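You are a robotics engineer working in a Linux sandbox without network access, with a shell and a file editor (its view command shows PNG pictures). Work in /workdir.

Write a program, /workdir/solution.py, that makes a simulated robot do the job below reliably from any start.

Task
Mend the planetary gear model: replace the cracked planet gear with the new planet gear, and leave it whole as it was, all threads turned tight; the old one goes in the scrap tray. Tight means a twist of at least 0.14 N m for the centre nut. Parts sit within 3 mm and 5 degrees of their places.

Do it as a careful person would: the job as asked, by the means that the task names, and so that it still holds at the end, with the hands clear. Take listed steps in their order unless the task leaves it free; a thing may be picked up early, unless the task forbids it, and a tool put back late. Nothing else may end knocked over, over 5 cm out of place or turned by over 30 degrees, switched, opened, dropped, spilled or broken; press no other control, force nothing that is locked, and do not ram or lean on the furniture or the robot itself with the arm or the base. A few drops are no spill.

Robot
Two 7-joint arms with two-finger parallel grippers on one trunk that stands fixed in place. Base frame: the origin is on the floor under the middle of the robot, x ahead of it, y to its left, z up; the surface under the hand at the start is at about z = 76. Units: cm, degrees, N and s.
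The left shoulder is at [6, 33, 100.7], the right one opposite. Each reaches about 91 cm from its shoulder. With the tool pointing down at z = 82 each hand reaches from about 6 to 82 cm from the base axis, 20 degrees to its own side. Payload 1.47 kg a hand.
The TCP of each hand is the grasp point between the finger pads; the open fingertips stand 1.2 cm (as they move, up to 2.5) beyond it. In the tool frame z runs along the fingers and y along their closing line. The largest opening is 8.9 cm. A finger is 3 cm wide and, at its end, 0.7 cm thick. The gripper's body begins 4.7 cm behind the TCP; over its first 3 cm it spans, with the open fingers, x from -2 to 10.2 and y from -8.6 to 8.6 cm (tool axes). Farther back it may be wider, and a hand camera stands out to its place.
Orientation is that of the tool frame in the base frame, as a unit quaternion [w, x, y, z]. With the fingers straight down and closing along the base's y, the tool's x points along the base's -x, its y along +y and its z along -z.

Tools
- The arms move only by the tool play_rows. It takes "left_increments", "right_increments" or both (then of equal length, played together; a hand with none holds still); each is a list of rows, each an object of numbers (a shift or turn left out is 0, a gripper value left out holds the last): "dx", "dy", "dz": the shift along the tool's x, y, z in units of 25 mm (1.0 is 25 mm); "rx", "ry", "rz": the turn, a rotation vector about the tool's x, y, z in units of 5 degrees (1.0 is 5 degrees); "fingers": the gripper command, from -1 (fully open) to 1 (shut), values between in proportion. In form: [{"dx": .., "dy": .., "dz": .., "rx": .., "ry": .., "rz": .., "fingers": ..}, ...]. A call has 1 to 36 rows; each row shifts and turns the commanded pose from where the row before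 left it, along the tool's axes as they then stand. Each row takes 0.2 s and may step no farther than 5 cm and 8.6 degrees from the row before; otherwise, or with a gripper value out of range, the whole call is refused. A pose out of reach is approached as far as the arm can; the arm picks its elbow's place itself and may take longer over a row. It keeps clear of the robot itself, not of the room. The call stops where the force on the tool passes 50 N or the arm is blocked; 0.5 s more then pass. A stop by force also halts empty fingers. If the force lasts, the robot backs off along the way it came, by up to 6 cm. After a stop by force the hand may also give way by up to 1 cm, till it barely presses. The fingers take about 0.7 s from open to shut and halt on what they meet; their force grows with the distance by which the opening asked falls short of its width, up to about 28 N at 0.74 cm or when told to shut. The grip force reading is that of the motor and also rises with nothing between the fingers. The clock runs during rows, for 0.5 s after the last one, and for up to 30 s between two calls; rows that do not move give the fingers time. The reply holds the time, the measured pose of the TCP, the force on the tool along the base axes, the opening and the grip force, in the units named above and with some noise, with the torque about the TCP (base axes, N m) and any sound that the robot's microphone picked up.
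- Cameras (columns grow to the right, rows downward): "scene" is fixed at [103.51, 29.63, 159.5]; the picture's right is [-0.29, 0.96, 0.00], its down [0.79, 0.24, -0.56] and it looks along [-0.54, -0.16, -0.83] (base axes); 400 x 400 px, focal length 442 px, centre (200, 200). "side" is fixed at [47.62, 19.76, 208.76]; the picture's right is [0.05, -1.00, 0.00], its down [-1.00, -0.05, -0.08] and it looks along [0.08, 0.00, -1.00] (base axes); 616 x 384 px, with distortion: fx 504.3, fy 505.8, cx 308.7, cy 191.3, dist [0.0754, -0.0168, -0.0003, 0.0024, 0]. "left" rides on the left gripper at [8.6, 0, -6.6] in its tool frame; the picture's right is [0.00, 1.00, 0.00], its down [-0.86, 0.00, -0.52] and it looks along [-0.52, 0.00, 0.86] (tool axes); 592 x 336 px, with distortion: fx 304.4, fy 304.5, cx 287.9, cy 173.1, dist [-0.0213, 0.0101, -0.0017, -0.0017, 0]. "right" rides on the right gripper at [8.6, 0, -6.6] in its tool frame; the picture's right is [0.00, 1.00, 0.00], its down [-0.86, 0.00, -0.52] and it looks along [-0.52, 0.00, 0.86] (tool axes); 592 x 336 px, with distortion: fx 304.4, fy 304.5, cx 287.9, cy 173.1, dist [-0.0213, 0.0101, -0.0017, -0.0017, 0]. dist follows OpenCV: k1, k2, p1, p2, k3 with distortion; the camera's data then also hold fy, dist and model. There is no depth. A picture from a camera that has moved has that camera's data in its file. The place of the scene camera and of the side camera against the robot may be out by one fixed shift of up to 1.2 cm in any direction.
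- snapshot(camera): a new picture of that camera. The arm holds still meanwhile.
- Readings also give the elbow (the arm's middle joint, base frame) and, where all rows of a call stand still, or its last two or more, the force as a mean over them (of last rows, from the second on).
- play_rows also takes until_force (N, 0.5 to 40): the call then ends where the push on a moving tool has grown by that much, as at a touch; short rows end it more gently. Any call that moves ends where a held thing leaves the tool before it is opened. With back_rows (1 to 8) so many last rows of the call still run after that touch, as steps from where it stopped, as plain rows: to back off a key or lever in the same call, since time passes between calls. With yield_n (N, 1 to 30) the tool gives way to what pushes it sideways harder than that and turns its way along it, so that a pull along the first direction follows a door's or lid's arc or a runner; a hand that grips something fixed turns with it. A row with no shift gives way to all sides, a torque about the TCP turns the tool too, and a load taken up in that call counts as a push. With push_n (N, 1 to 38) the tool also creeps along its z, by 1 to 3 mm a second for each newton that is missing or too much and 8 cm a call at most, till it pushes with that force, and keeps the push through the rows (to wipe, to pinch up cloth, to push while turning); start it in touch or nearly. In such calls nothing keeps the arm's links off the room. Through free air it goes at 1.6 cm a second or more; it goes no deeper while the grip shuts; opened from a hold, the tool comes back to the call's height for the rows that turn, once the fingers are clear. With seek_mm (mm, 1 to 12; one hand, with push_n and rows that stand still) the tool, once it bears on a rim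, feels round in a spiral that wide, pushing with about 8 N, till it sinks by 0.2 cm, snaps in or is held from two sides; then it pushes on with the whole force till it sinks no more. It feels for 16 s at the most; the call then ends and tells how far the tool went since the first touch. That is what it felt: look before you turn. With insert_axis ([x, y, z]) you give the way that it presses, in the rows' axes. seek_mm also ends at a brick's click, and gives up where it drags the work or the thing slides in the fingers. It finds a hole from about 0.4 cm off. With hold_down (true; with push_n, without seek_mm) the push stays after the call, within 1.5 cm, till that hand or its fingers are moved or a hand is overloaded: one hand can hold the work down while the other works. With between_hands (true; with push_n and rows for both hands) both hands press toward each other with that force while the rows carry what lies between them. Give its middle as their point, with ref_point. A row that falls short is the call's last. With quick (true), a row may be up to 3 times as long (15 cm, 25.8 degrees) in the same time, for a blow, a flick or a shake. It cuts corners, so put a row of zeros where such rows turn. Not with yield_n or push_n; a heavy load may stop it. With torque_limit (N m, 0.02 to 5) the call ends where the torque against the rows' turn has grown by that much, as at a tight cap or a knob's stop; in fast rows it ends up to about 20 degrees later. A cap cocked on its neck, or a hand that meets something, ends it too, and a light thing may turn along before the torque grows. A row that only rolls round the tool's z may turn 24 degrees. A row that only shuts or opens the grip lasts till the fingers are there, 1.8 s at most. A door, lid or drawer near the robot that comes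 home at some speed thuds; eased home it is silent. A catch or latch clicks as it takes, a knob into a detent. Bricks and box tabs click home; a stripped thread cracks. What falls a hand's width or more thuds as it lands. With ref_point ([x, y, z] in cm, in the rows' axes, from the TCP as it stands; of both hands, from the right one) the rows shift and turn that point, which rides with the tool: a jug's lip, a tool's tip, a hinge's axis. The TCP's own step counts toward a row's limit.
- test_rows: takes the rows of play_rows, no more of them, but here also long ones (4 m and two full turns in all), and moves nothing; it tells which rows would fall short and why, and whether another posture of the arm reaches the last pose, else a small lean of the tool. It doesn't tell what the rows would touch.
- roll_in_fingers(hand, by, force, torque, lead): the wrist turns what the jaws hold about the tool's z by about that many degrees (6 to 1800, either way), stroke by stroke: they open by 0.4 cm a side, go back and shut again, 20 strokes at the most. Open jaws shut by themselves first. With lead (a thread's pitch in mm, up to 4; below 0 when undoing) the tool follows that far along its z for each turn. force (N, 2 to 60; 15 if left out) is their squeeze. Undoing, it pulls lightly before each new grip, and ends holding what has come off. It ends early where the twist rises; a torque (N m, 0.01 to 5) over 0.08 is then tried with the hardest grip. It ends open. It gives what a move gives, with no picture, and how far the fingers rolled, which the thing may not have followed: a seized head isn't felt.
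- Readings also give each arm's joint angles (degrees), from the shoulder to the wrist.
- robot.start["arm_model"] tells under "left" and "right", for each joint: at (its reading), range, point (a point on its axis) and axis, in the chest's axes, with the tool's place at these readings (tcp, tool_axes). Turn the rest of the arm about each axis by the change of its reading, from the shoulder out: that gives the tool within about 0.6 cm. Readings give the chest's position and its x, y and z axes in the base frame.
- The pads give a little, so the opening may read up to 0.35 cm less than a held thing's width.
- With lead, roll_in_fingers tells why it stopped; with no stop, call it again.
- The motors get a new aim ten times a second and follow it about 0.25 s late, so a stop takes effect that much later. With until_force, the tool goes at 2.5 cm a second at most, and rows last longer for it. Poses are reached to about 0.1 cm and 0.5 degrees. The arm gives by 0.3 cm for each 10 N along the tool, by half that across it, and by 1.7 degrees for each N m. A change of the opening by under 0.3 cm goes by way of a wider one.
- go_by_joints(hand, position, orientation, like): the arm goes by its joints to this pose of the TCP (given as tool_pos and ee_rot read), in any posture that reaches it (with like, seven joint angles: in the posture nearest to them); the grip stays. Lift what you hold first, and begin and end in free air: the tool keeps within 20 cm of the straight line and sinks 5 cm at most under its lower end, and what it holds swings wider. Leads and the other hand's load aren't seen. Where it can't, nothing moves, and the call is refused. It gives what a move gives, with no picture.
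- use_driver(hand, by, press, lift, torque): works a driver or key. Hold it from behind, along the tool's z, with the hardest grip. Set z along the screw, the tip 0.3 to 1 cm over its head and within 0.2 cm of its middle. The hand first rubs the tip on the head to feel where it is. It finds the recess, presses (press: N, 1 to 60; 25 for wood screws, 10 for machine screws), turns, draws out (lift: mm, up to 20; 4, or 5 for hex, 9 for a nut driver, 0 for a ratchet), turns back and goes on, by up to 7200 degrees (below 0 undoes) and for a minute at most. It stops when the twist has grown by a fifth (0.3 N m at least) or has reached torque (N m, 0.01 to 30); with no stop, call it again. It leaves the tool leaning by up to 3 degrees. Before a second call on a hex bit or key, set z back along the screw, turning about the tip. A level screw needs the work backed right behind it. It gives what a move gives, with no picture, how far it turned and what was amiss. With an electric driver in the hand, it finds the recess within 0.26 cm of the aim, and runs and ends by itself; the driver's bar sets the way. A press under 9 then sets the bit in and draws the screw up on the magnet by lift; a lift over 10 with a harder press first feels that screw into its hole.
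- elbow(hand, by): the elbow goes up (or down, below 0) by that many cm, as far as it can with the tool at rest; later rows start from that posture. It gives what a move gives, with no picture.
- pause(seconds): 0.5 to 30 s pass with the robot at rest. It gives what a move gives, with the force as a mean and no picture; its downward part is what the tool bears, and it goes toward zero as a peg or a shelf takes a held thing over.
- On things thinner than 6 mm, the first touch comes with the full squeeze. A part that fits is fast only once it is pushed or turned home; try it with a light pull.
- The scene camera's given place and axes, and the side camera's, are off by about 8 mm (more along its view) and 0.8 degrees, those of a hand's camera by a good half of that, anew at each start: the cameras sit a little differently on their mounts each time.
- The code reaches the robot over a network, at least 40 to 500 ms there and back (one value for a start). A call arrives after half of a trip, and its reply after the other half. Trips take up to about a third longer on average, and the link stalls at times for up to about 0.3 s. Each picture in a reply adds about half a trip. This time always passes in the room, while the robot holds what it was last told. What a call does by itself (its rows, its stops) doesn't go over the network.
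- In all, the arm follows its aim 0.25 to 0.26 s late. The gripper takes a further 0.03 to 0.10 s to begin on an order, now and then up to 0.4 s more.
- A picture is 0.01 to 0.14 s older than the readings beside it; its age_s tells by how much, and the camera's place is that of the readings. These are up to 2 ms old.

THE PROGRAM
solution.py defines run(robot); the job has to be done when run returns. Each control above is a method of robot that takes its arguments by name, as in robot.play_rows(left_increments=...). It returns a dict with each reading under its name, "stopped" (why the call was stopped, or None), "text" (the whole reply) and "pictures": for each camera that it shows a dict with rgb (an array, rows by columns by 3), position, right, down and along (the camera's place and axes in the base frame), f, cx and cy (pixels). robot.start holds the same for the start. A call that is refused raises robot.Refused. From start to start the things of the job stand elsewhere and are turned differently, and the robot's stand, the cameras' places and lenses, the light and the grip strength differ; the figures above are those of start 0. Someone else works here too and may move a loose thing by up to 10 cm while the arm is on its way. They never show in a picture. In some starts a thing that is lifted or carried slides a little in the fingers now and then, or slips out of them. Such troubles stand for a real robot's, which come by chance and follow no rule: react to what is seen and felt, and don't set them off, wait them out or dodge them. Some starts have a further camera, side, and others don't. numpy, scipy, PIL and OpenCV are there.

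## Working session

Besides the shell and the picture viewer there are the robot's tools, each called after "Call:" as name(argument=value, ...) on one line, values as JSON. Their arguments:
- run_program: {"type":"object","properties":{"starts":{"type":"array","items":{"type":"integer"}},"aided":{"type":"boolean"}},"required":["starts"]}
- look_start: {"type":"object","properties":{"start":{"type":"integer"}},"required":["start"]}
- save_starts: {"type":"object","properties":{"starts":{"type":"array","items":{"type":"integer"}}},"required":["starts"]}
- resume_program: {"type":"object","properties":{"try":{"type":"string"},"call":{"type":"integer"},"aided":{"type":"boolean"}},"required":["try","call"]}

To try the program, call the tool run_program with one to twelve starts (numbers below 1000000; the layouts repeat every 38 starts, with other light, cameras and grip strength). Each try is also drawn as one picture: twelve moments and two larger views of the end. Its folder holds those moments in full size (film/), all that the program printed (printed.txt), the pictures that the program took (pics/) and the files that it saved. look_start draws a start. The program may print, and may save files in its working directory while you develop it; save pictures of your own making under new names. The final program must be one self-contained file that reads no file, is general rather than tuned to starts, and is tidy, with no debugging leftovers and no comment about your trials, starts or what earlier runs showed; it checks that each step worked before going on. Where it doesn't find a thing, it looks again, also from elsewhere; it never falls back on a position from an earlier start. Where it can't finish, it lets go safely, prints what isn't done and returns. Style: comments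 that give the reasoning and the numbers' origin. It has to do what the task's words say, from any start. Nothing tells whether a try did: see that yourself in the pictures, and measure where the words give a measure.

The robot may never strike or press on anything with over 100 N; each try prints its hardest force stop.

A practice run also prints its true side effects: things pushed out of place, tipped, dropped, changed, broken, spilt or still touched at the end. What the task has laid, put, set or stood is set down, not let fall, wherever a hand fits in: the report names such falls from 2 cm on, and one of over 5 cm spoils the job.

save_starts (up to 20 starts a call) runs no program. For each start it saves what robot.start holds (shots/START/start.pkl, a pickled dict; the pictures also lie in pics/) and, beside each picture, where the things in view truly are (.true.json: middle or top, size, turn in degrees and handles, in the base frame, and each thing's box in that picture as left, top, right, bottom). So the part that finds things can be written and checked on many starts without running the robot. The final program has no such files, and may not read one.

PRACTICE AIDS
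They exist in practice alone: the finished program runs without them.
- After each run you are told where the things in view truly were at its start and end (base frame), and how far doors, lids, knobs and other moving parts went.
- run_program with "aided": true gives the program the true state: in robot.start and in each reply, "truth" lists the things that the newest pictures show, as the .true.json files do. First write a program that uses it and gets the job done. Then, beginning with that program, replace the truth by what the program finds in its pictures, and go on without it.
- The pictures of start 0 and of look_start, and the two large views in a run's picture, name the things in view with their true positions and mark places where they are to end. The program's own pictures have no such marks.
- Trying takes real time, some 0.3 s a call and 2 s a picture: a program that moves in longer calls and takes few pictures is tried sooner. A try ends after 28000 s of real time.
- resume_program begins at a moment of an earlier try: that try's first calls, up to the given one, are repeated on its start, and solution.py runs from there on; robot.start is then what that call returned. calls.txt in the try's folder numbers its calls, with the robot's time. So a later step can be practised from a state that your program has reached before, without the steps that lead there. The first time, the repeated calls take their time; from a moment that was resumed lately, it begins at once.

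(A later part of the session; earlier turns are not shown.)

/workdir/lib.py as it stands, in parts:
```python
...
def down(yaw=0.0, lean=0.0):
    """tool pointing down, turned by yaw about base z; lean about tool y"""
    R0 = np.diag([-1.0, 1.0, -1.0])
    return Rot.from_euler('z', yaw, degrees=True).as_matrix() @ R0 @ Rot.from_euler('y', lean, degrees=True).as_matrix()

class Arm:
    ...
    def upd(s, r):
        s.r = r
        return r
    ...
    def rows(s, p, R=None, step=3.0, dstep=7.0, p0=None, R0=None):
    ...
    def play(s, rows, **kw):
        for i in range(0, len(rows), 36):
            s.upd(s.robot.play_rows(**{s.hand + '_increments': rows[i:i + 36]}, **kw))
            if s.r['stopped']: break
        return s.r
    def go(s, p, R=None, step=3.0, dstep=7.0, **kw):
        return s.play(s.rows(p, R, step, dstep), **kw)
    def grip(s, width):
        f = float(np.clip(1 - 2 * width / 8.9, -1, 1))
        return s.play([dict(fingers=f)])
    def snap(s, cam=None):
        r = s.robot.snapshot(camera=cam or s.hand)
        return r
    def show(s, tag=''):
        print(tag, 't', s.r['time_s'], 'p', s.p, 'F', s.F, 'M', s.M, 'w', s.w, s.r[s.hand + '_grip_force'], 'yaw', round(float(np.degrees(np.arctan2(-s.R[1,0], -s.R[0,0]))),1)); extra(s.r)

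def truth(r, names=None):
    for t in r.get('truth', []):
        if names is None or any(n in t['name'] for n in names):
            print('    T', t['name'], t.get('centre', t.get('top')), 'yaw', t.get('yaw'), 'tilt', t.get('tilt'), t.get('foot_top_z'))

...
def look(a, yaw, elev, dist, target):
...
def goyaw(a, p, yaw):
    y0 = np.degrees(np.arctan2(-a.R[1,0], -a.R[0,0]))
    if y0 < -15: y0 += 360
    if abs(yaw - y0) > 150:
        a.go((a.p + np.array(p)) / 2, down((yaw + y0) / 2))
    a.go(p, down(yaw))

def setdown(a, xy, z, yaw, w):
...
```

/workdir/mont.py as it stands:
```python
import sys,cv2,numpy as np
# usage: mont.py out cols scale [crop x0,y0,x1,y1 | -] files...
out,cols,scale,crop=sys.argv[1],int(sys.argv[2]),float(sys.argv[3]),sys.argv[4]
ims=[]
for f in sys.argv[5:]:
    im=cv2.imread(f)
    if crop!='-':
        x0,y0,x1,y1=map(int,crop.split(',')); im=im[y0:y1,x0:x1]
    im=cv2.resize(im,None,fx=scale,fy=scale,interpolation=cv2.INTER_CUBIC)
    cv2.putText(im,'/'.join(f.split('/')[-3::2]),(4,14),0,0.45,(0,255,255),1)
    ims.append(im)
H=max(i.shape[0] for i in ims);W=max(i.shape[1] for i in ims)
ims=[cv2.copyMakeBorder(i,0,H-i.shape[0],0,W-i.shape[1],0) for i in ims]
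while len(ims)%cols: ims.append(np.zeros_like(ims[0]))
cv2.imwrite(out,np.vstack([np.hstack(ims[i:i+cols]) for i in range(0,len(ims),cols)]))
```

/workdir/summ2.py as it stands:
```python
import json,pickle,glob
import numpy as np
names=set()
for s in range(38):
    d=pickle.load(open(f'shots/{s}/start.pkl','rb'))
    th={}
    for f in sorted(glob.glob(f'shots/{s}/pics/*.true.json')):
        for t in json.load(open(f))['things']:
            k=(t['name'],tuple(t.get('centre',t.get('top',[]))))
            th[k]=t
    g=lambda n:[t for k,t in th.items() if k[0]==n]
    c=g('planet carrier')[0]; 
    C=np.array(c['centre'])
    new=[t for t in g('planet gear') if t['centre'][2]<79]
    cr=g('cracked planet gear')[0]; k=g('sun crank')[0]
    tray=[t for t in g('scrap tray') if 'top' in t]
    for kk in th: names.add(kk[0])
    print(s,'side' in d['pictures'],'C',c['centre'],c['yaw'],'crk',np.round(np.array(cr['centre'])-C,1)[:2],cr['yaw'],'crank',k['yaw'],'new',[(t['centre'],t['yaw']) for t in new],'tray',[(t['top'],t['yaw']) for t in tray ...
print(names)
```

View /workdir/pics/m.png

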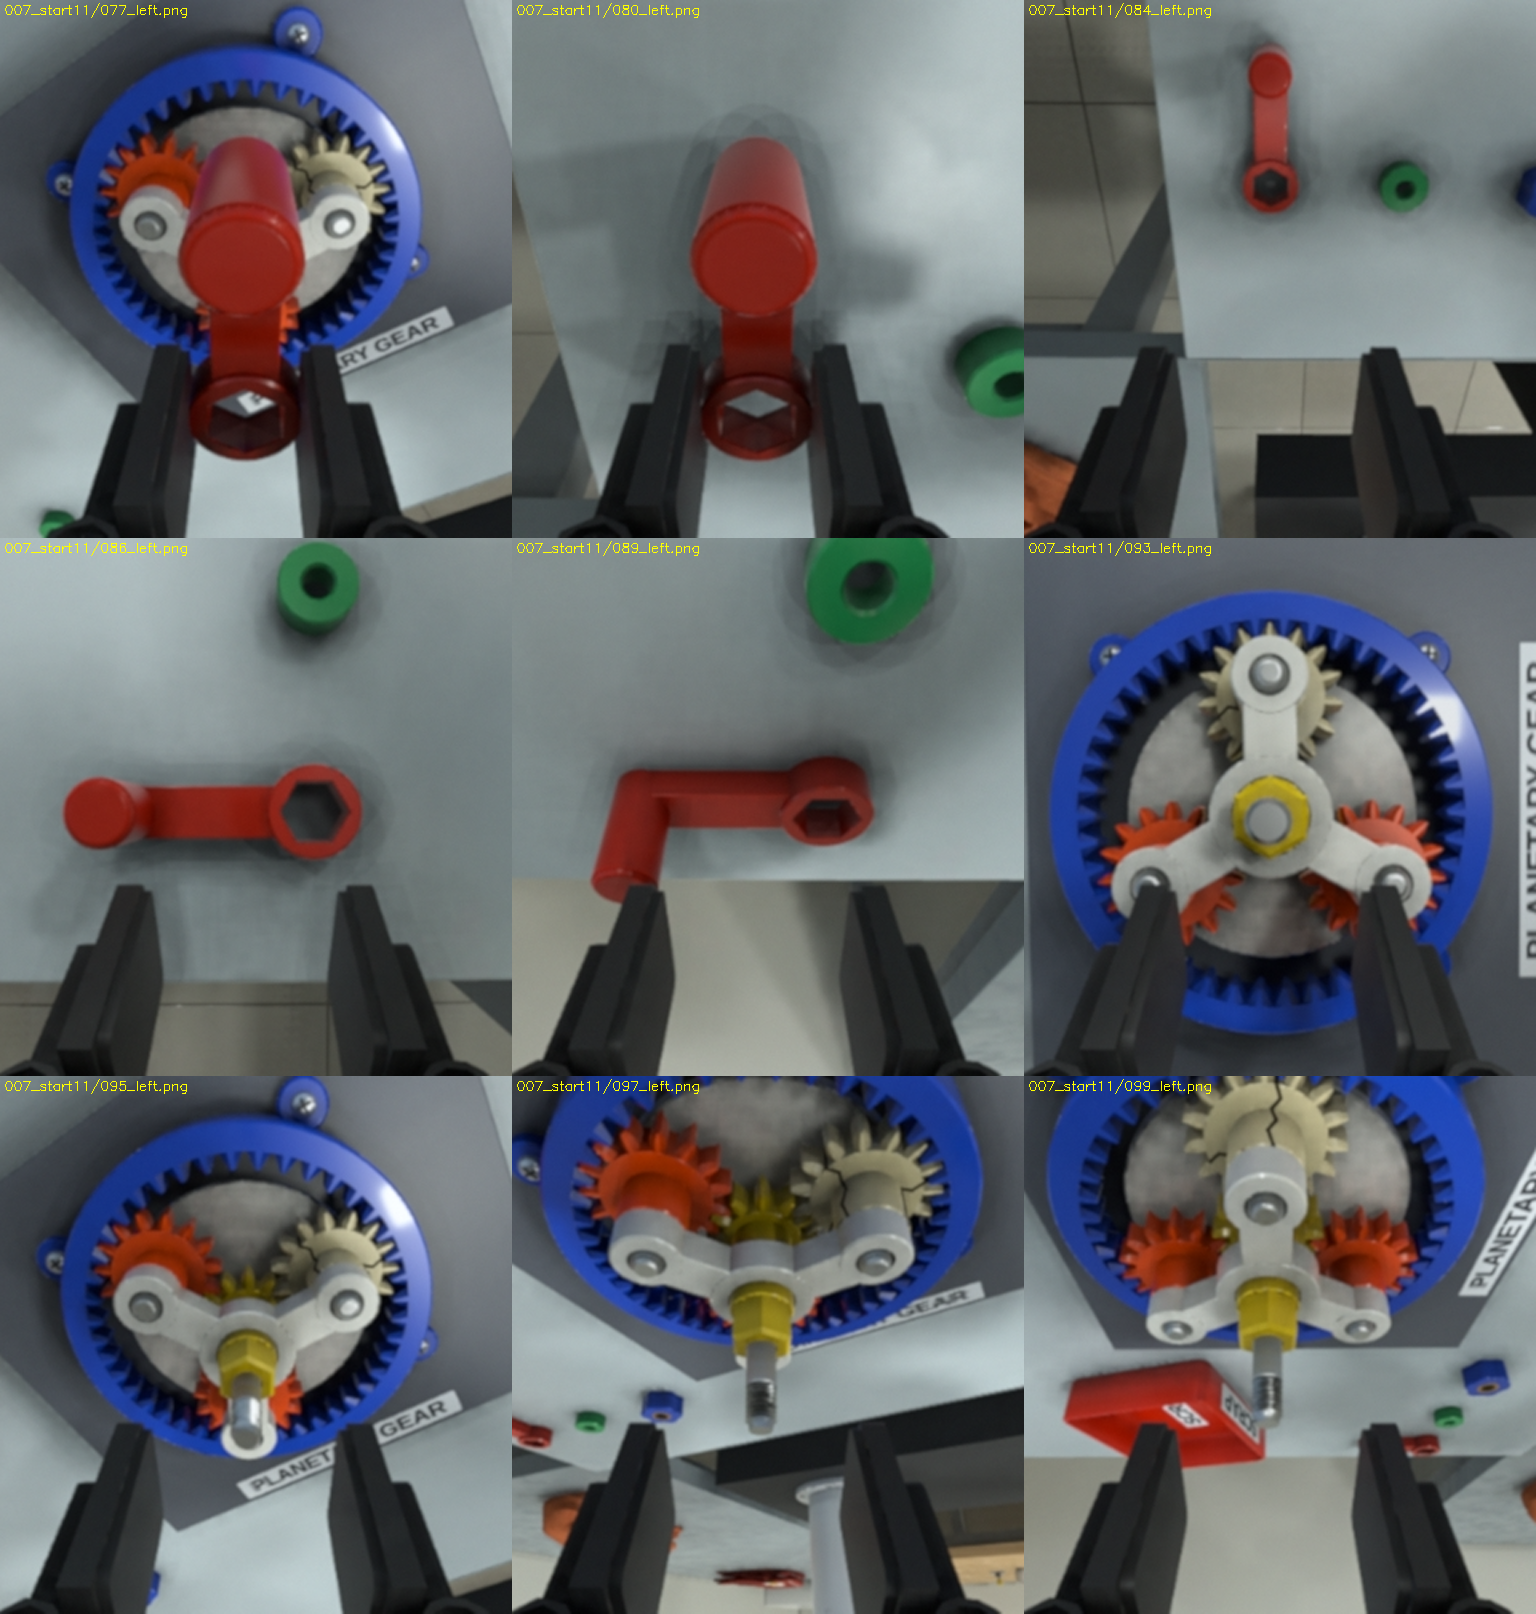

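```bash
cd /workdir; cat > body.py <<'E'
def run(robot):
    a = Arm(robot, 'left')
    a.upd(robot.pause(seconds=0.5))
    C = np.array([56.63, 16.0])
    ang = np.radians(151)
    G = C + 1.34 * np.array([np.cos(ang), np.sin(ang)])
    R = down(61)
    a.grip(7.2)
    a.go([*G, 88], R); a.go([*G, 88], R)
    a.go([*G, 83.2], R, step=0.5, until_force=5); a.show()
    a.snap()
    a.play([dict(fingers=1.0)]); a.show('gripped')
    truth(a.snap(), ['spider','carrier'])
    a.go(a.p + [0, 0, 6.5], step=0.5, until_force=6); a.show('lifted')
    truth(a.snap(), ['spider','carrier'])
    setdown(a, (53, 44), 78.3, 61, 7.2)
    truth(a.snap(), ['spider','carrier'])
    look(a, 90, 89, 15, [53, 44, 77])
    a.go([53,44,92])
    goyaw(a, [C[0], C[1], 92], 90)
    a.grip(3.2)
    look(a, 90, 89, 14, [C[0], C[1], 82])
    G = C + [0.06, -3.375]
    R = down(91)
    a.go([*G, 90], R); a.go([*G, 90], R)
    a.go([*G, 82.7], R, step=0.5, until_force=5); a.show()
    a.snap()
    a.play([dict(fingers=1.0)]); a.show('gripped')
    truth(a.snap(), ['cracked','carrier'])
    a.go(a.p + [0, 0, 7.5], step=0.5, until_force=6); a.show('lifted')
    truth(a.snap(), ['cracked','carrier'])
    setdown(a, (63.4, 37.3), 80.2, 90, 3.2)
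    truth(a.snap(), ['cracked','carrier'])
    goyaw(a, [C[0], C[1], 92], 90)
    look(a, 90, 89, 14, [C[0], C[1], 82])
    look(a, 90, 30, 14, [C[0], C[1], 83])
    look(a, 90, 59, 15, [C[0], C[1]-3, 81])
    goyaw(a, [59.6, 0.2, 92], 90)
    look(a, 90, 59, 14, [59.6, 0.2, 77])
    look(a, 90, 89, 13, [59.6, 0.2, 77])
    look(a, 90, 30, 13, [59.6, 0.2, 77])
    goyaw(a, [59.6, 0.2, 86], 90)
E
cat lib.py body.py > solution.py
```

```text
(no output)
```

Call:
resume_program(try="007_start11", call=84, aided=true)

```text
start 11: the program ran to its end; ended at 388 s after 54 calls; force stops 0; side effects: none; picture: runs/008_start11/film.png
truly, at the start (base frame, cm): planet carrier middle [56.8, 16.0, 80.3], turned -90.0 degrees; sun gear middle [56.8, 16.0, 81.3], turned -90.0 degrees; planet gear middle [59.6, 0.2, 77.2], turned 79.0 degrees; planet gear middle [59.7, 17.7, 80.0], turned -42.0 degrees; planet gear middle [53.9, 17.7, 80.1], turned 174.0 degrees; three-armed spider middle [56.8, 15.1, 81.7], turned -90.0 degrees; sun crank middle [58.8, 14.8, 84.2], turned -30.0 degrees; crank collar middle [56.8, 16.0, 84.3], turned -90.0 degrees; centre nut middle [56.8, 16.0, 85.6], turned -90.0 degrees; cracked planet gear middle [56.8, 12.6, 80.0], turned 102.0 degrees; scrap tray top [63.4, 37.3, 76.4], turned -72.0 degrees; dust cloth middle [46.2, -30.2, 76.1]; planetary gear board middle [56.0, 16.0, 81.0], turned -90.0 degrees
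truly, at the end (base frame, cm): planet carrier middle [56.6, 16.0, 80.3], turned -89.0 degrees; sun gear middle [56.6, 16.0, 81.3], turned -89.0 degrees; planet gear middle [59.6, 0.2, 77.2], turned 79.0 degrees; planet gear middle [59.5, 17.7, 80.0], turned -41.0 degrees; planet gear middle [53.7, 17.6, 80.0], turned 175.0 degrees; three-armed spider middle [54.2, 42.4, 76.5], turned -86.0 degrees; sun crank middle [44.9, 45.1, 77.7], turned 4.0 degrees; crank collar middle [43.1, 38.9, 76.5], turned -89.0 degrees; centre nut middle [42.9, 32.0, 76.7], turned 120.0 degrees; cracked planet gear middle [63.4, 37.5, 77.5], turned 100.0 degrees; scrap tray top [63.8, 37.1, 76.4], turned -73.0 degrees; planetary gear board middle [55.8, 16.0, 81.0], turned -89.0 degrees; dust cloth middle [46.2, -30.2, 76.1]; cam model middle [93.8, -2.0, 91.0], turned -90.0 degrees; scrap tray middle [63.8, 37.1, 77.5], turned -73.0 degrees; cam crank middle [98.9, -12.7, 90.4], turned to -0.0 degrees (shut 0.0, open 360.0)
truly, parts that move: cam crank turns from 0 (shut) to 360 (open) degrees: -0 at the start, -0 to -0 on the way, -0 at the end
 t 322.9 p [55.49 16.64 83.23] F [ 0.3  0.2 -0.2] M [-0.03 -0.05  0.04] w 7.15 0.0 yaw 61.0
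gripped t 324.6 p [55.5  16.63 83.2 ] F [-0.5 -0.2 -0.5] M [0.   0.   0.01] w 5.94 27.4 yaw 61.0
    T planet carrier [56.7, 16.0, 80.3] yaw -89.0 tilt 0 [78.2, 82.4]
    T three-armed spider [56.7, 15.1, 81.7] yaw -89.0 tilt 0 [81.2, 82.2]
lifted t 327.9 p [55.47 16.71 89.59] F [0.4 0.2 0.6] M [0.   0.01 0.01] w 5.94 27.6 yaw 61.0
    T planet carrier [56.6, 16.0, 80.3] yaw -89.0 tilt 0 [78.2, 82.5]
    T three-armed spider [56.7, 15.2, 88.1] yaw -89.0 tilt 0 [87.5, 88.6]
down t 335.7 p [53.01 44.08 78.14] F [ 0.5 -0.2 -0.4] M [-0.01 -0.02  0.04] w 5.94 27.3 yaw 60.9
    >> stopped in row 14 (left hand): the force on the tool changed by as much as was asked; the commanded pose now lies on the row's line, as far along as the tool got
    T planet carrier [56.6, 16.0, 80.3] yaw -89.0 tilt 0 [78.2, 82.5]
    T three-armed spider [54.2, 42.4, 76.5] yaw -86.0 tilt 0 [76.0, 77.0]
 t 354.0 p [56.76 12.58 82.57] F [ 0.1 -0.7  0.5] M [ 0.    0.   -0.02] w 3.19 0.0 yaw 91.0
gripped t 355.2 p [56.75 12.59 82.6 ] F [ 0.1  0.  -0.2] M [0.   0.   0.01] w 1.94 28.0 yaw 91.0
    T planet carrier [56.7, 16.0, 80.3] yaw -89.0 tilt 0 [78.2, 82.5]
    T cracked planet gear [56.7, 12.6, 80.0] yaw 102.0 tilt 1 [78.8, 81.2]
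lifted t 359.0 p [56.65 12.51 90.14] F [0.9 0.8 0.7] M [ 0.03 -0.04  0.01] w 1.88 28.3 yaw 91.0
    T planet carrier [56.6, 16.0, 80.3] yaw -89.0 tilt 0 [78.2, 82.5]
    T cracked planet gear [56.6, 12.5, 87.6] yaw 102.0 tilt 1 [86.4, 88.8]
down t 366.4 p [63.35 37.46 80.18] F [-0.7  0.3  0.9] M [-0.02  0.02 -0.01] w 1.88 28.0 yaw 89.7
    >> stopped in row 13 (left hand): the force on the tool changed by as much as was asked; the commanded pose now lies on the row's line, as far along as the tool got
    T planet carrier [56.6, 16.0, 80.3] yaw -89.0 tilt 0 [78.2, 82.5]
    T cracked planet gear [63.4, 37.5, 77.5] yaw 100.0 tilt 0 [76.4, 78.7]
```

```bash
cd /workdir; D=$(ls -d runs/* | tail -1); tail -1 $D/calls.txt; P=$D/pics; ls $P/*_left.png | wc -l; python3 mont.py pics/m.png 4 1.25 130,0,450,336 $(ls $P/*_left.png | tail -18 | head -12);python3 mont.py pics/m2.png 3 1.6 130,0,450,336 $(ls $P/*_left.png | tail -6)
```

```text
138 388.2 s play_rows
18
```

View /workdir/pics/m.png

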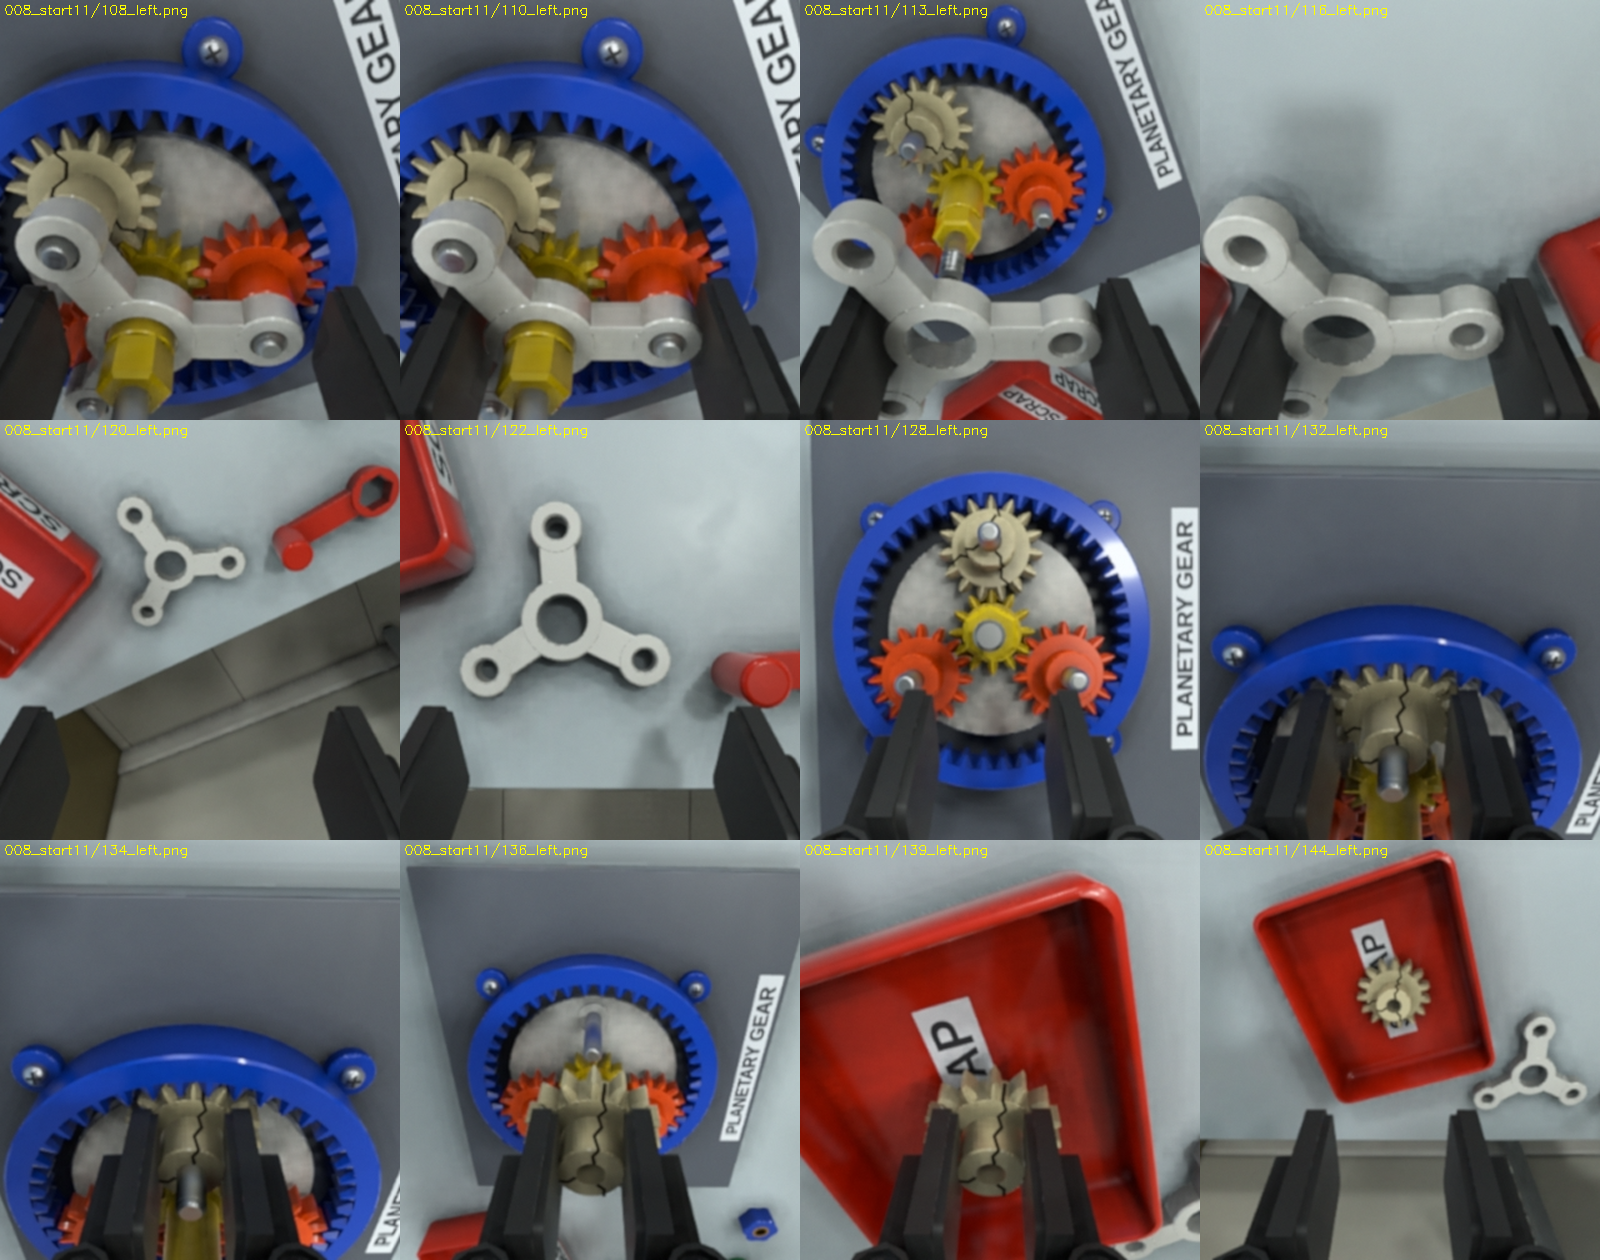

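View /workdir/pics/m2.png

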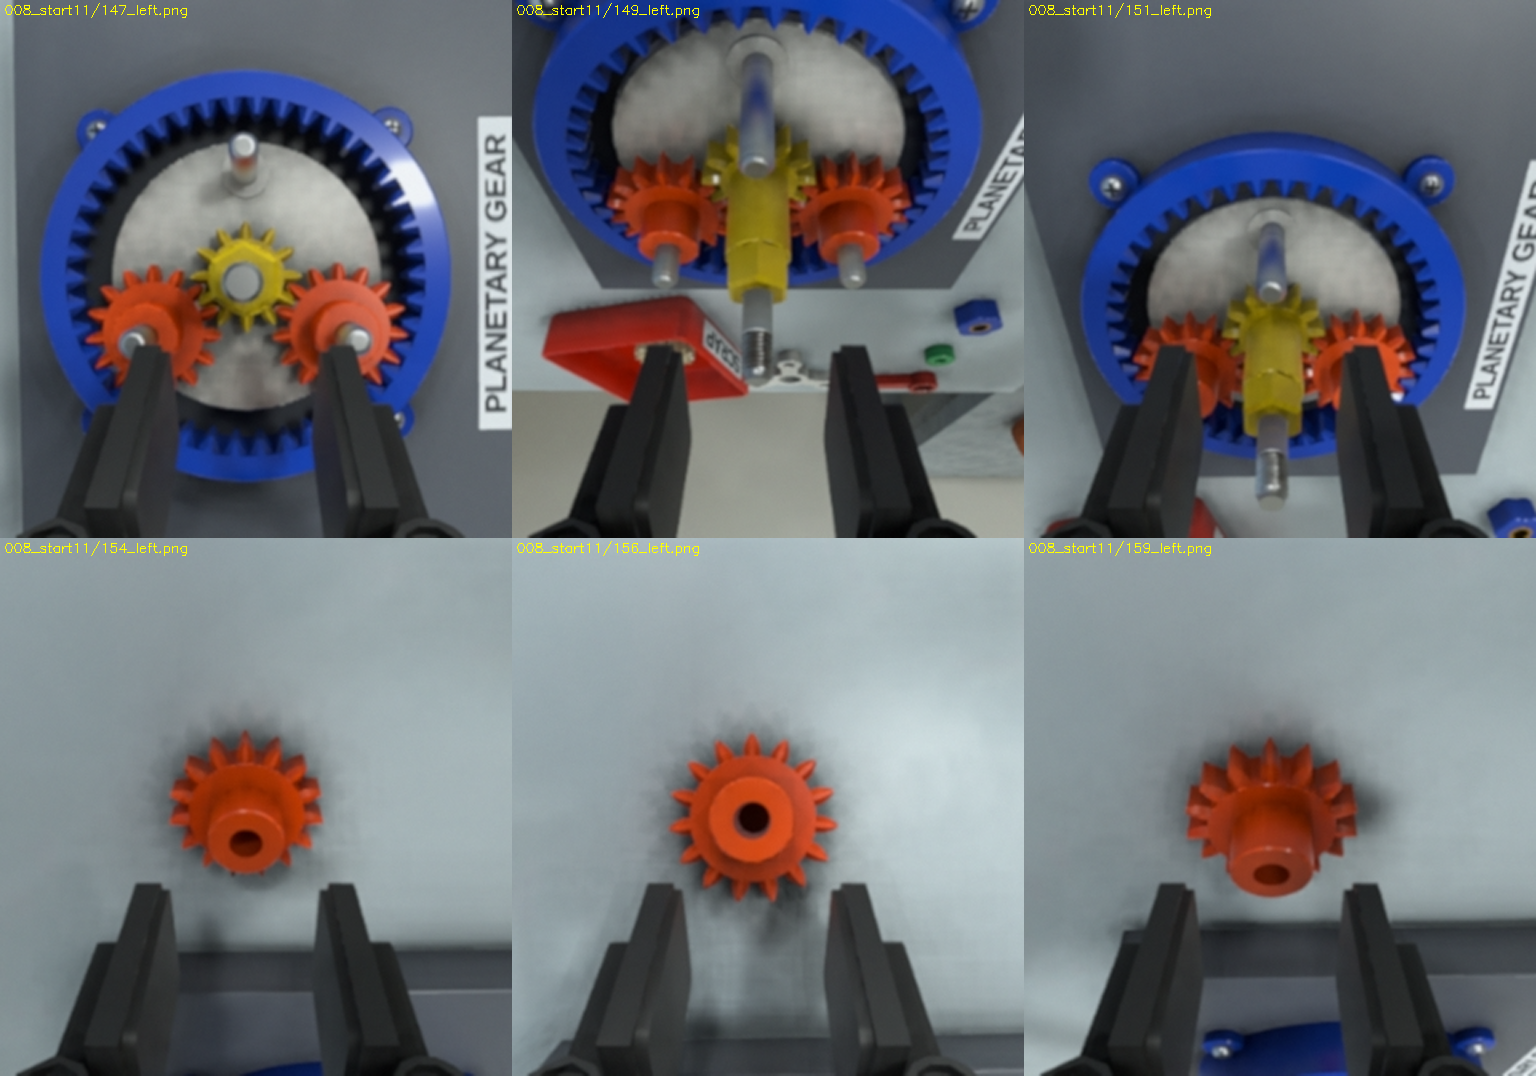

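```bash
cd /workdir
cat > body.py <<'E'
def run(robot):
    a = Arm(robot, 'left')
    rng = np.random.default_rng(0)
    cp, cR = a.p.copy(), a.R.copy()
    def go(p, R, tag, still=0, **kw):
        nonlocal cp, cR
        p = np.array(p, float)
        a.play(a.rows(p, R, p0=cp, R0=cR, **kw) + [{}] * still)
        cp, cR = p, R
        print(tag, np.round(a.p - cp, 2), np.round(Rot.from_matrix(a.R @ cR.T).as_rotvec(degrees=True), 2))
    B = np.array([60, 14, 92.])
    go(B, down(90), 'big')
    for k in range(3): go(B, down(90), 'still')
    for k in range(5):
        go(B + rng.uniform(-10, 10, 3) * [1, 1, 0.2], down(rng.uniform(40, 200)), 'far', still=0)
        go(B, down(90), 'back', still=2)
    for k in range(12):
        go(B + [0.03 * k, 0, 0], down(90), 'x+')
    for k in range(12):
        go(B + [0.33, 0.03 * k, 0], down(90), 'y+')
    for k in range(12):
        go(B + [0.33, 0.33, -0.3 * k], down(90), 'z-')
    for k in range(6):
        go(cp, down(90 + 24 * k), 'rz', dstep=24.0)
E
cat lib.py body.py > solution.py
```

```text
(no output)
```

Call:
run_program(starts=[0], aided=true)

```text
start 0: the program ran to its end; ended at 62 s after 56 calls; force stops 0; side effects: none; picture: runs/009_start0/film.png
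truly, at the start (base frame, cm): planet carrier middle [61.8, 16.0, 80.3], turned -90.0 degrees; sun gear middle [61.8, 16.0, 81.3], turned -90.0 degrees; planet gear middle [60.1, -5.0, 77.2], turned 108.0 degrees; planet gear middle [64.7, 17.7, 80.0], turned -42.0 degrees; planet gear middle [58.9, 17.7, 80.1], turned 174.0 degrees; three-armed spider middle [61.8, 15.1, 81.7], turned -90.0 degrees; sun crank middle [63.8, 14.8, 84.2], turned -30.0 degrees; crank collar middle [61.8, 16.0, 84.3], turned -90.0 degrees; centre nut middle [61.8, 16.0, 85.6], turned -90.0 degrees; cracked planet gear middle [61.8, 12.6, 80.0], turned 102.0 degrees; scrap tray top [75.2, 37.6, 76.4], turned -65.0 degrees; dust cloth middle [51.2, -30.2, 76.1]; planetary gear board middle [61.0, 16.0, 81.0], turned -90.0 degrees
truly, at the end (base frame, cm): planet carrier middle [61.8, 16.0, 80.3], turned -90.0 degrees; sun gear middle [61.8, 16.0, 81.3], turned -90.0 degrees; planet gear middle [60.1, -5.0, 77.2], turned 108.0 degrees; planet gear middle [64.7, 17.7, 80.0], turned -42.0 degrees; planet gear middle [58.9, 17.7, 80.1], turned 174.0 degrees; three-armed spider middle [61.8, 15.1, 81.7], turned -90.0 degrees; sun crank middle [63.8, 14.8, 84.2], turned -30.0 degrees; crank collar middle [61.8, 16.0, 84.3], turned -90.0 degrees; centre nut middle [61.8, 16.0, 85.6], turned -90.0 degrees; cracked planet gear middle [61.8, 12.6, 80.0], turned 102.0 degrees; scrap tray top [75.2, 37.6, 76.4], turned -65.0 degrees; planetary gear board middle [61.0, 16.0, 81.0], turned -90.0 degrees; scrap tray middle [75.2, 37.6, 77.5], turned -65.0 degrees; dust cloth middle [51.2, -30.2, 76.1]; cam model middle [98.8, -2.0, 91.0], turned -90.0 degrees
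truly, parts that move: cam crank turns from 0 (shut) to 360 (open) degrees: -0 at the start, -0 to -0 on the way, -0 at the end
big [0.04 0.12 0.07] [ 0.    0.32 -0.16]
still [ 0.06  0.01 -0.06] [ 0.    0.32 -0.16]
still [ 0.06  0.01 -0.04] [ 0.    0.32 -0.16]
still [ 0.06  0.01 -0.04] [ 0.    0.32 -0.16]
far [-0.04  0.07 -0.06] [ 0.11  0.04 -0.08]
back [ 0.02 -0.01 -0.04] [ 0.32 -0.16 -0.16]
far [ 0.04 -0.01 -0.1 ] [0.05 0.22 0.1 ]
back [-0.03 -0.04 -0.07] [-0.16  0.   -0.08]
far [ 0.02 -0.03 -0.03] [ 0.    0.   -0.05]
back [-0.02 -0.04 -0.07] [ 0.    0.   -0.16]
far [ 0.06 -0.07  0.01] [ 0.19  0.13 -0.03]
back [ 0.04  0.   -0.01] [ 0.08  0.08 -0.16]
far [ 0.04  0.05 -0.08] [-0.18  0.14 -0.06]
back [0.03 0.01 0.  ] [-0.16 -0.16 -0.08]
x+ [ 0.01  0.01 -0.01] [-0.16 -0.16 -0.08]
x+ [-0.01  0.01 -0.01] [-0.16 -0.16 -0.08]
x+ [ 0.02  0.06 -0.08] [-0.16 -0.16 -0.08]
x+ [-0.03  0.03 -0.04] [-0.16 -0.16 -0.08]
x+ [ 0.04  0.06 -0.05] [-0.16 -0.16 -0.08]
x+ [ 0.01  0.04 -0.06] [-0.16 -0.16 -0.08]
x+ [-0.02  0.04 -0.06] [-0.16 -0.16 -0.08]
x+ [ 0.04  0.   -0.03] [-0.24 -0.08 -0.08]
x+ [-0.02  0.02 -0.01] [-0.16 -0.16 -0.08]
x+ [-0.05  0.02 -0.01] [-0.16 -0.16 -0.08]
x+ [ 0.02  0.04 -0.04] [-0.16 -0.16 -0.08]
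x+ [-0.02  0.04 -0.04] [-0.16 -0.16 -0.08]
y+ [-0.02  0.04 -0.04] [-0.16 -0.16 -0.08]
y+ [-0.02  0.01 -0.04] [-0.16 -0.16 -0.08]
y+ [-0.01 -0.02 -0.04] [-0.16 -0.16 -0.08]
y+ [-0.02 -0.05 -0.04] [-0.16 -0.16 -0.08]
y+ [-0.05  0.05 -0.03] [-0.16 -0.16 -0.08]
y+ [-0.05  0.01 -0.03] [-0.16 -0.16 -0.08]
y+ [-0.06 -0.02 -0.04] [-0.16 -0.16 -0.08]
y+ [ 0.02  0.06 -0.03] [-0.16 -0.16 -0.08]
y+ [ 0.02  0.03 -0.04] [-0.16 -0.16 -0.08]
y+ [ 0.    0.11 -0.03] [-0.16 -0.16 -0.08]
y+ [ 0.    0.07 -0.02] [-0.16 -0.16 -0.08]
y+ [ 0.    0.04 -0.03] [-0.16 -0.16 -0.08]
z- [ 0.    0.04 -0.03] [-0.16 -0.16 -0.08]
z- [-0.01  0.05 -0.06] [-0.08 -0.08 -0.08]
z- [ 0.02  0.04 -0.05] [-0.16 -0.16 -0.08]
z- [-0.02  0.06 -0.07] [-0.16 -0.16 -0.08]
z- [-0.02  0.06 -0.07] [-0.24 -0.08 -0.08]
z- [ 0.01  0.05 -0.09] [-0.16 -0.16 -0.08]
z- [ 0.01  0.07 -0.14] [-0.24 -0.08 -0.08]
z- [ 0.01  0.05 -0.11] [-0.16 -0.16 -0.08]
z- [ 0.    0.04 -0.11] [-0.24 -0.08 -0.08]
z- [-0.02 -0.04 -0.04] [-0.24 -0.24 -0.16]
z- [-0.04  0.04 -0.06] [-0.24 -0.24 -0.16]
z- [-0.06  0.05 -0.05] [-0.24 -0.24 -0.16]
rz [-0.06  0.04 -0.02] [-0.24 -0.24 -0.16]
rz [-0.07  0.   -0.01] [-0.12 -0.19 -0.08]
rz [-0.04  0.04 -0.02] [-0.21  0.08  0.31]
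rz [ 0.02 -0.03 -0.04] [-0.23  0.04 -0.06]
rz [ 0.06  0.02 -0.02] [ 0.11  0.01 -0.04]
rz [-0.02 -0.03 -0.06] [0.22 0.06 0.13]
```

```bash
cd /workdir; D=$(ls -d runs/* | tail -1); head -25 $D/printed.txt
```

```text
big [0.04 0.12 0.07] [ 0.    0.32 -0.16]
still [ 0.06  0.01 -0.06] [ 0.    0.32 -0.16]
still [ 0.06  0.01 -0.04] [ 0.    0.32 -0.16]
still [ 0.06  0.01 -0.04] [ 0.    0.32 -0.16]
far [-0.04  0.07 -0.06] [ 0.11  0.04 -0.08]
back [ 0.02 -0.01 -0.04] [ 0.32 -0.16 -0.16]
far [ 0.04 -0.01 -0.1 ] [0.05 0.22 0.1 ]
back [-0.03 -0.04 -0.07] [-0.16  0.   -0.08]
far [ 0.02 -0.03 -0.03] [ 0.    0.   -0.05]
back [-0.02 -0.04 -0.07] [ 0.    0.   -0.16]
far [ 0.06 -0.07  0.01] [ 0.19  0.13 -0.03]
back [ 0.04  0.   -0.01] [ 0.08  0.08 -0.16]
far [ 0.04  0.05 -0.08] [-0.18  0.14 -0.06]
back [0.03 0.01 0.  ] [-0.16 -0.16 -0.08]
x+ [ 0.01  0.01 -0.01] [-0.16 -0.16 -0.08]
x+ [-0.01  0.01 -0.01] [-0.16 -0.16 -0.08]
x+ [ 0.02  0.06 -0.08] [-0.16 -0.16 -0.08]
x+ [-0.03  0.03 -0.04] [-0.16 -0.16 -0.08]
x+ [ 0.04  0.06 -0.05] [-0.16 -0.16 -0.08]
x+ [ 0.01  0.04 -0.06] [-0.16 -0.16 -0.08]
x+ [-0.02  0.04 -0.06] [-0.16 -0.16 -0.08]
x+ [ 0.04  0.   -0.03] [-0.24 -0.08 -0.08]
x+ [-0.02  0.02 -0.01] [-0.16 -0.16 -0.08]
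x+ [-0.05  0.02 -0.01] [-0.16 -0.16 -0.08]
x+ [ 0.02  0.04 -0.04] [-0.16 -0.16 -0.08]
```

```bash
cd /workdir
cat > aided.py <<'E'
import numpy as np, cv2, pickle
from scipy.spatial.transform import Rotation as Rot

def down(yaw=0.0, lean=0.0):
    return Rot.from_euler('z', yaw, degrees=True).as_matrix() @ np.diag([-1.0, 1.0, -1.0]) @ Rot.from_euler('y', lean, degrees=True).as_matrix()
def unit(a): return np.array([np.cos(np.radians(a)), np.sin(np.radians(a)), 0])
def wrap(a, m=360): return (a + m / 2) % m - m / 2

class Arm:
    def __init__(s, robot, hand):
        s.robot, s.hand, s.r = robot, hand, robot.start
        s.cp, s.cR, s.yaw = s.p, s.R, 0.0
    p = property(lambda s: np.array(s.r[s.hand + '_tool_pos'], float))
    R = property(lambda s: Rot.from_quat(np.roll(s.r[s.hand + '_ee_rot'], -1)).as_matrix())
    F = property(lambda s: np.array(s.r[s.hand + '_force'], float))
    M = property(lambda s: np.array(s.r[s.hand + '_moment'], float))
    w = property(lambda s: s.r[s.hand + '_grip_width'])
    def play(s, rows, **kw):
        for i in range(0, len(rows), 36):
            s.r = s.robot.play_rows(**{s.hand + '_increments': rows[i:i + 36]}, **kw)
            if s.r['stopped']:
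                if 'as was asked' not in s.r['stopped']: print('   STOP', s.r['time_s'], s.r['stopped'])
                s.cp, s.cR = s.p, s.R
                s.yaw += wrap(np.degrees(np.arctan2(-s.R[1, 0], -s.R[0, 0])) - s.yaw)
                return False
        return True
    def go(s, p, yaw=None, step=3.0, dstep=8.0, **kw):
        yaw = s.yaw if yaw is None else yaw
        p = np.array(p, float)
        n = int(max(1, np.ceil(np.linalg.norm(p - s.cp) / step), np.ceil(abs(yaw - s.yaw) / dstep)))
        rows, Rp = [], s.cR
        for i in range(1, n + 1):
            Ri = down(s.yaw + (yaw - s.yaw) * i / n)
            d = Rp.T @ (p - s.cp) / n / 2.5
            rv = Rot.from_matrix(Rp.T @ Ri).as_rotvec(degrees=True) / 5
            rows.append(dict(zip(('dx', 'dy', 'dz', 'rx', 'ry', 'rz'), map(float, [*d, *rv]))))
            Rp = Ri
        s.cp, s.cR, s.yaw = p, Rp, yaw
        return s.play(rows, **kw)
    def grip(s, width):
        return s.play([dict(fingers=float(np.clip(1 - 2 * width / 8.9, -1, 1)))])
    def show(s, tag=''):
        print(tag, 't', s.r['time_s'], 'p', s.p, 'F', s.F, 'M', s.M, 'w', s.w, s.r[s.hand + '_grip_force'], 'yaw', round(s.yaw, 1))
        for l in s.r['text'].split('\n'):
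            if not l.startswith(('time_s', 'left', 'right', 'chest', 'stopped in')): print('    >>', l)

def run(robot):
    a = Arm(robot, 'left')
    known = {}
    def note(r):
        seen = {}
        for t in r['truth']:
            n = t['name']
            if n == 'planet gear':
                c = known.get('planet carrier', t)['centre']
                if 'planet carrier' in known and abs(np.hypot(t['centre'][0] - c[0], t['centre'][1] - c[1]) - 3.4) < 0.5 and t['centre'][1] > c[1] and t['centre'][2] < 80.3: continue
            if n == 'scrap tray' and 'top' not in t: continue
            if n in known and 'centre' in t:
                d = np.array(t['centre']) - known[n]['centre']
                if np.linalg.norm(d) > 1 and n != holding[0]: print('   MOVED', n, d.round(1), t['centre'], t.get('yaw'), t.get('tilt'))
            if n == 'scrap tray' and n in known and np.linalg.norm(np.array(t['top']) - known[n]['top']) > 1: print('   MOVED tray', t['top'])
            known[n] = seen[n] = t
        return seen
    holding = [None]
    known['planet carrier'] = [t for t in robot.start['truth'] if t['name'] == 'planet carrier'][0]
    note(robot.start)
    def snap(): return note(robot.snapshot(camera='left'))
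    def inhand(name, tag):
        t = snap().get(name)
        if t is None: print('   inhand', tag, name, 'not seen', a.w); return
        print('   inhand', tag, name, (a.R.T @ (np.array(t['centre']) - a.p)).round(2), 'yaw', round(wrap(t['yaw'] - a.yaw)), 'tilt', t['tilt'], 'w', a.w, 't', a.r['time_s'], t['centre'])
    def C(): return np.array(known['planet carrier']['centre']) * [1, 1, 0]
    def up(z): return np.array([0, 0, z])
    def lift_carry(name, xy, yaw):
        holding[0] = name
        inhand(name, 'gripped')
        a.go(a.cp + up(4), step=0.7)
        a.go([*a.cp[:2], 90.5])
        inhand(name, 'lifted')
        a.go([*xy[:2], 90.5], yaw)
        inhand(name, 'carried')
    def setdown(name, z, w):
        a.go([*a.cp[:2], z + 0.8])
        inhand(name, 'low')
        a.go([*a.cp[:2], z - 0.6], step=0.1, until_force=2.5); a.show('down')
        a.grip(w)
        a.go([*a.cp[:2], 90.5]); snap(); holding[0] = None
    def pick(xy, z, yaw, w):
        a.go([*xy[:2], 90.5], yaw); a.grip(w); snap()
        a.go([*xy[:2], z], step=1.0)
        a.grip(0); a.show('grip')
    a.go([*a.cp[:2], 96], 30)
    a.go(C() + up(92), 30); snap()
    pick(C(), 87.6, 30, 4.0)
    for k in range(10):
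        if k == 0:
            for j in range(5):
                a.go(a.cp, a.yaw + 3); a.show('undo')
        z = a.cp[2]
        a.go(a.cp + up(0.125 * (330 - a.yaw) / 360), 330, dstep=23.5); a.show('stroke')
        a.go(a.cp + up(0.3), step=0.1, until_force=3); a.show('pull')
        snap(); print('   ', known['centre nut']['centre'], known['centre nut']['yaw'], known['planetary gear board']['centre'], known['planetary gear board']['yaw'])
        if not a.r['stopped']: break
        a.grip(4.0)
        a.go([*C()[:2], z + 0.104], 30, dstep=23.5)
        a.grip(0)
    P = {'centre nut': C() + [-16, -7, 0], 'crank collar': C() + [-16, -1, 0], 'sun crank': C() + [-18, 5, 0], 'three-armed spider': C() + [-17, 14, 0]}
    lift_carry('centre nut', P['centre nut'], 210); setdown('centre nut', 78.7, 4)
    pick(C(), 86.4, 150, 3.6); lift_carry('crank collar', P['crank collar'], 150); setdown('crank collar', 78.6, 3.6)
    pick(C(), 85.2, 150, 3.8); lift_carry('sun crank', P['sun crank'], 180); setdown('sun crank', 78.6, 3.8)
    pick(C() + 1.34 * unit(150), 83.2, 60, 7.2); lift_carry('three-armed spider', P['three-armed spider'], 90); setdown('three-armed spider', 78.1, 7.0)
    pick(C() + 3.375 * unit(-90), 82.65, 90, 3.2)
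    tr = np.array(known['scrap tray']['top']); d = tr[:2] - [6, 33]; tr[:2] -= d / np.linalg.norm(d) * max(0, np.linalg.norm(d) - 71)
    lift_carry('cracked planet gear', tr, 90); setdown('cracked planet gear', 80.2, 3.2)
    g = np.array(known['planet gear']['centre'])
    if np.linalg.norm(g[:2] - [6, 33]) < 71:
        a.go([*g[:2], 90.5], 90); snap()
        g = np.array(known['planet gear']['centre'])
        yaw = 90 + wrap(known['planet gear']['yaw'] - 102, 24)
        pick(g, 79.75, yaw, 3.4)
        lift_carry('planet gear', C() + 3.375 * unit(-90), 90)
        a.go([*a.cp[:2], 86.8]); inhand('planet gear', 'low')
        a.go([*a.cp[:2], 82.3], step=0.15, until_force=5); a.show('gear in')
        a.grip(3.2); a.go([*a.cp[:2], 90.5]); snap(); holding[0] = None
    def back(name, off, z0, yaw0, w, target, yaw1, z1, depth):
        t = known[name]
        a.go([*t['centre'][:2], 90.5], yaw0); snap(); t = known[name]
        pick(np.array(t['centre']) + off, z0, yaw0, w)
        lift_carry(name, target, yaw1)
        a.go([*a.cp[:2], z1 + depth + 0.4]); inhand(name, 'low')
        a.go([*a.cp[:2], z1 - 0.3], step=0.15, until_force=5); a.show(name + ' in (want %.1f)' % z1)
        a.grip(w); a.go([*a.cp[:2], 90.5]); snap(); holding[0] = None
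    back('three-armed spider', -0.85 * unit(-60) + 1.34 * unit(180), 78.2, 90, 7.2, C() + 1.34 * unit(150), 60, 83.4, 4.9)
    back('sun crank', -2.3 * unit(0), 78.7, 180, 3.8, C(), 150, 85.2, 3.6)
    back('crank collar', 0, 78.7, 150, 3.6, C(), 150, 86.45, 2.4)
    back('centre nut', 0, 78.7, 210, 4, C(), 330, 88.5, 0.6)
E
cp aided.py solution.py
```

```text
(no output)
```

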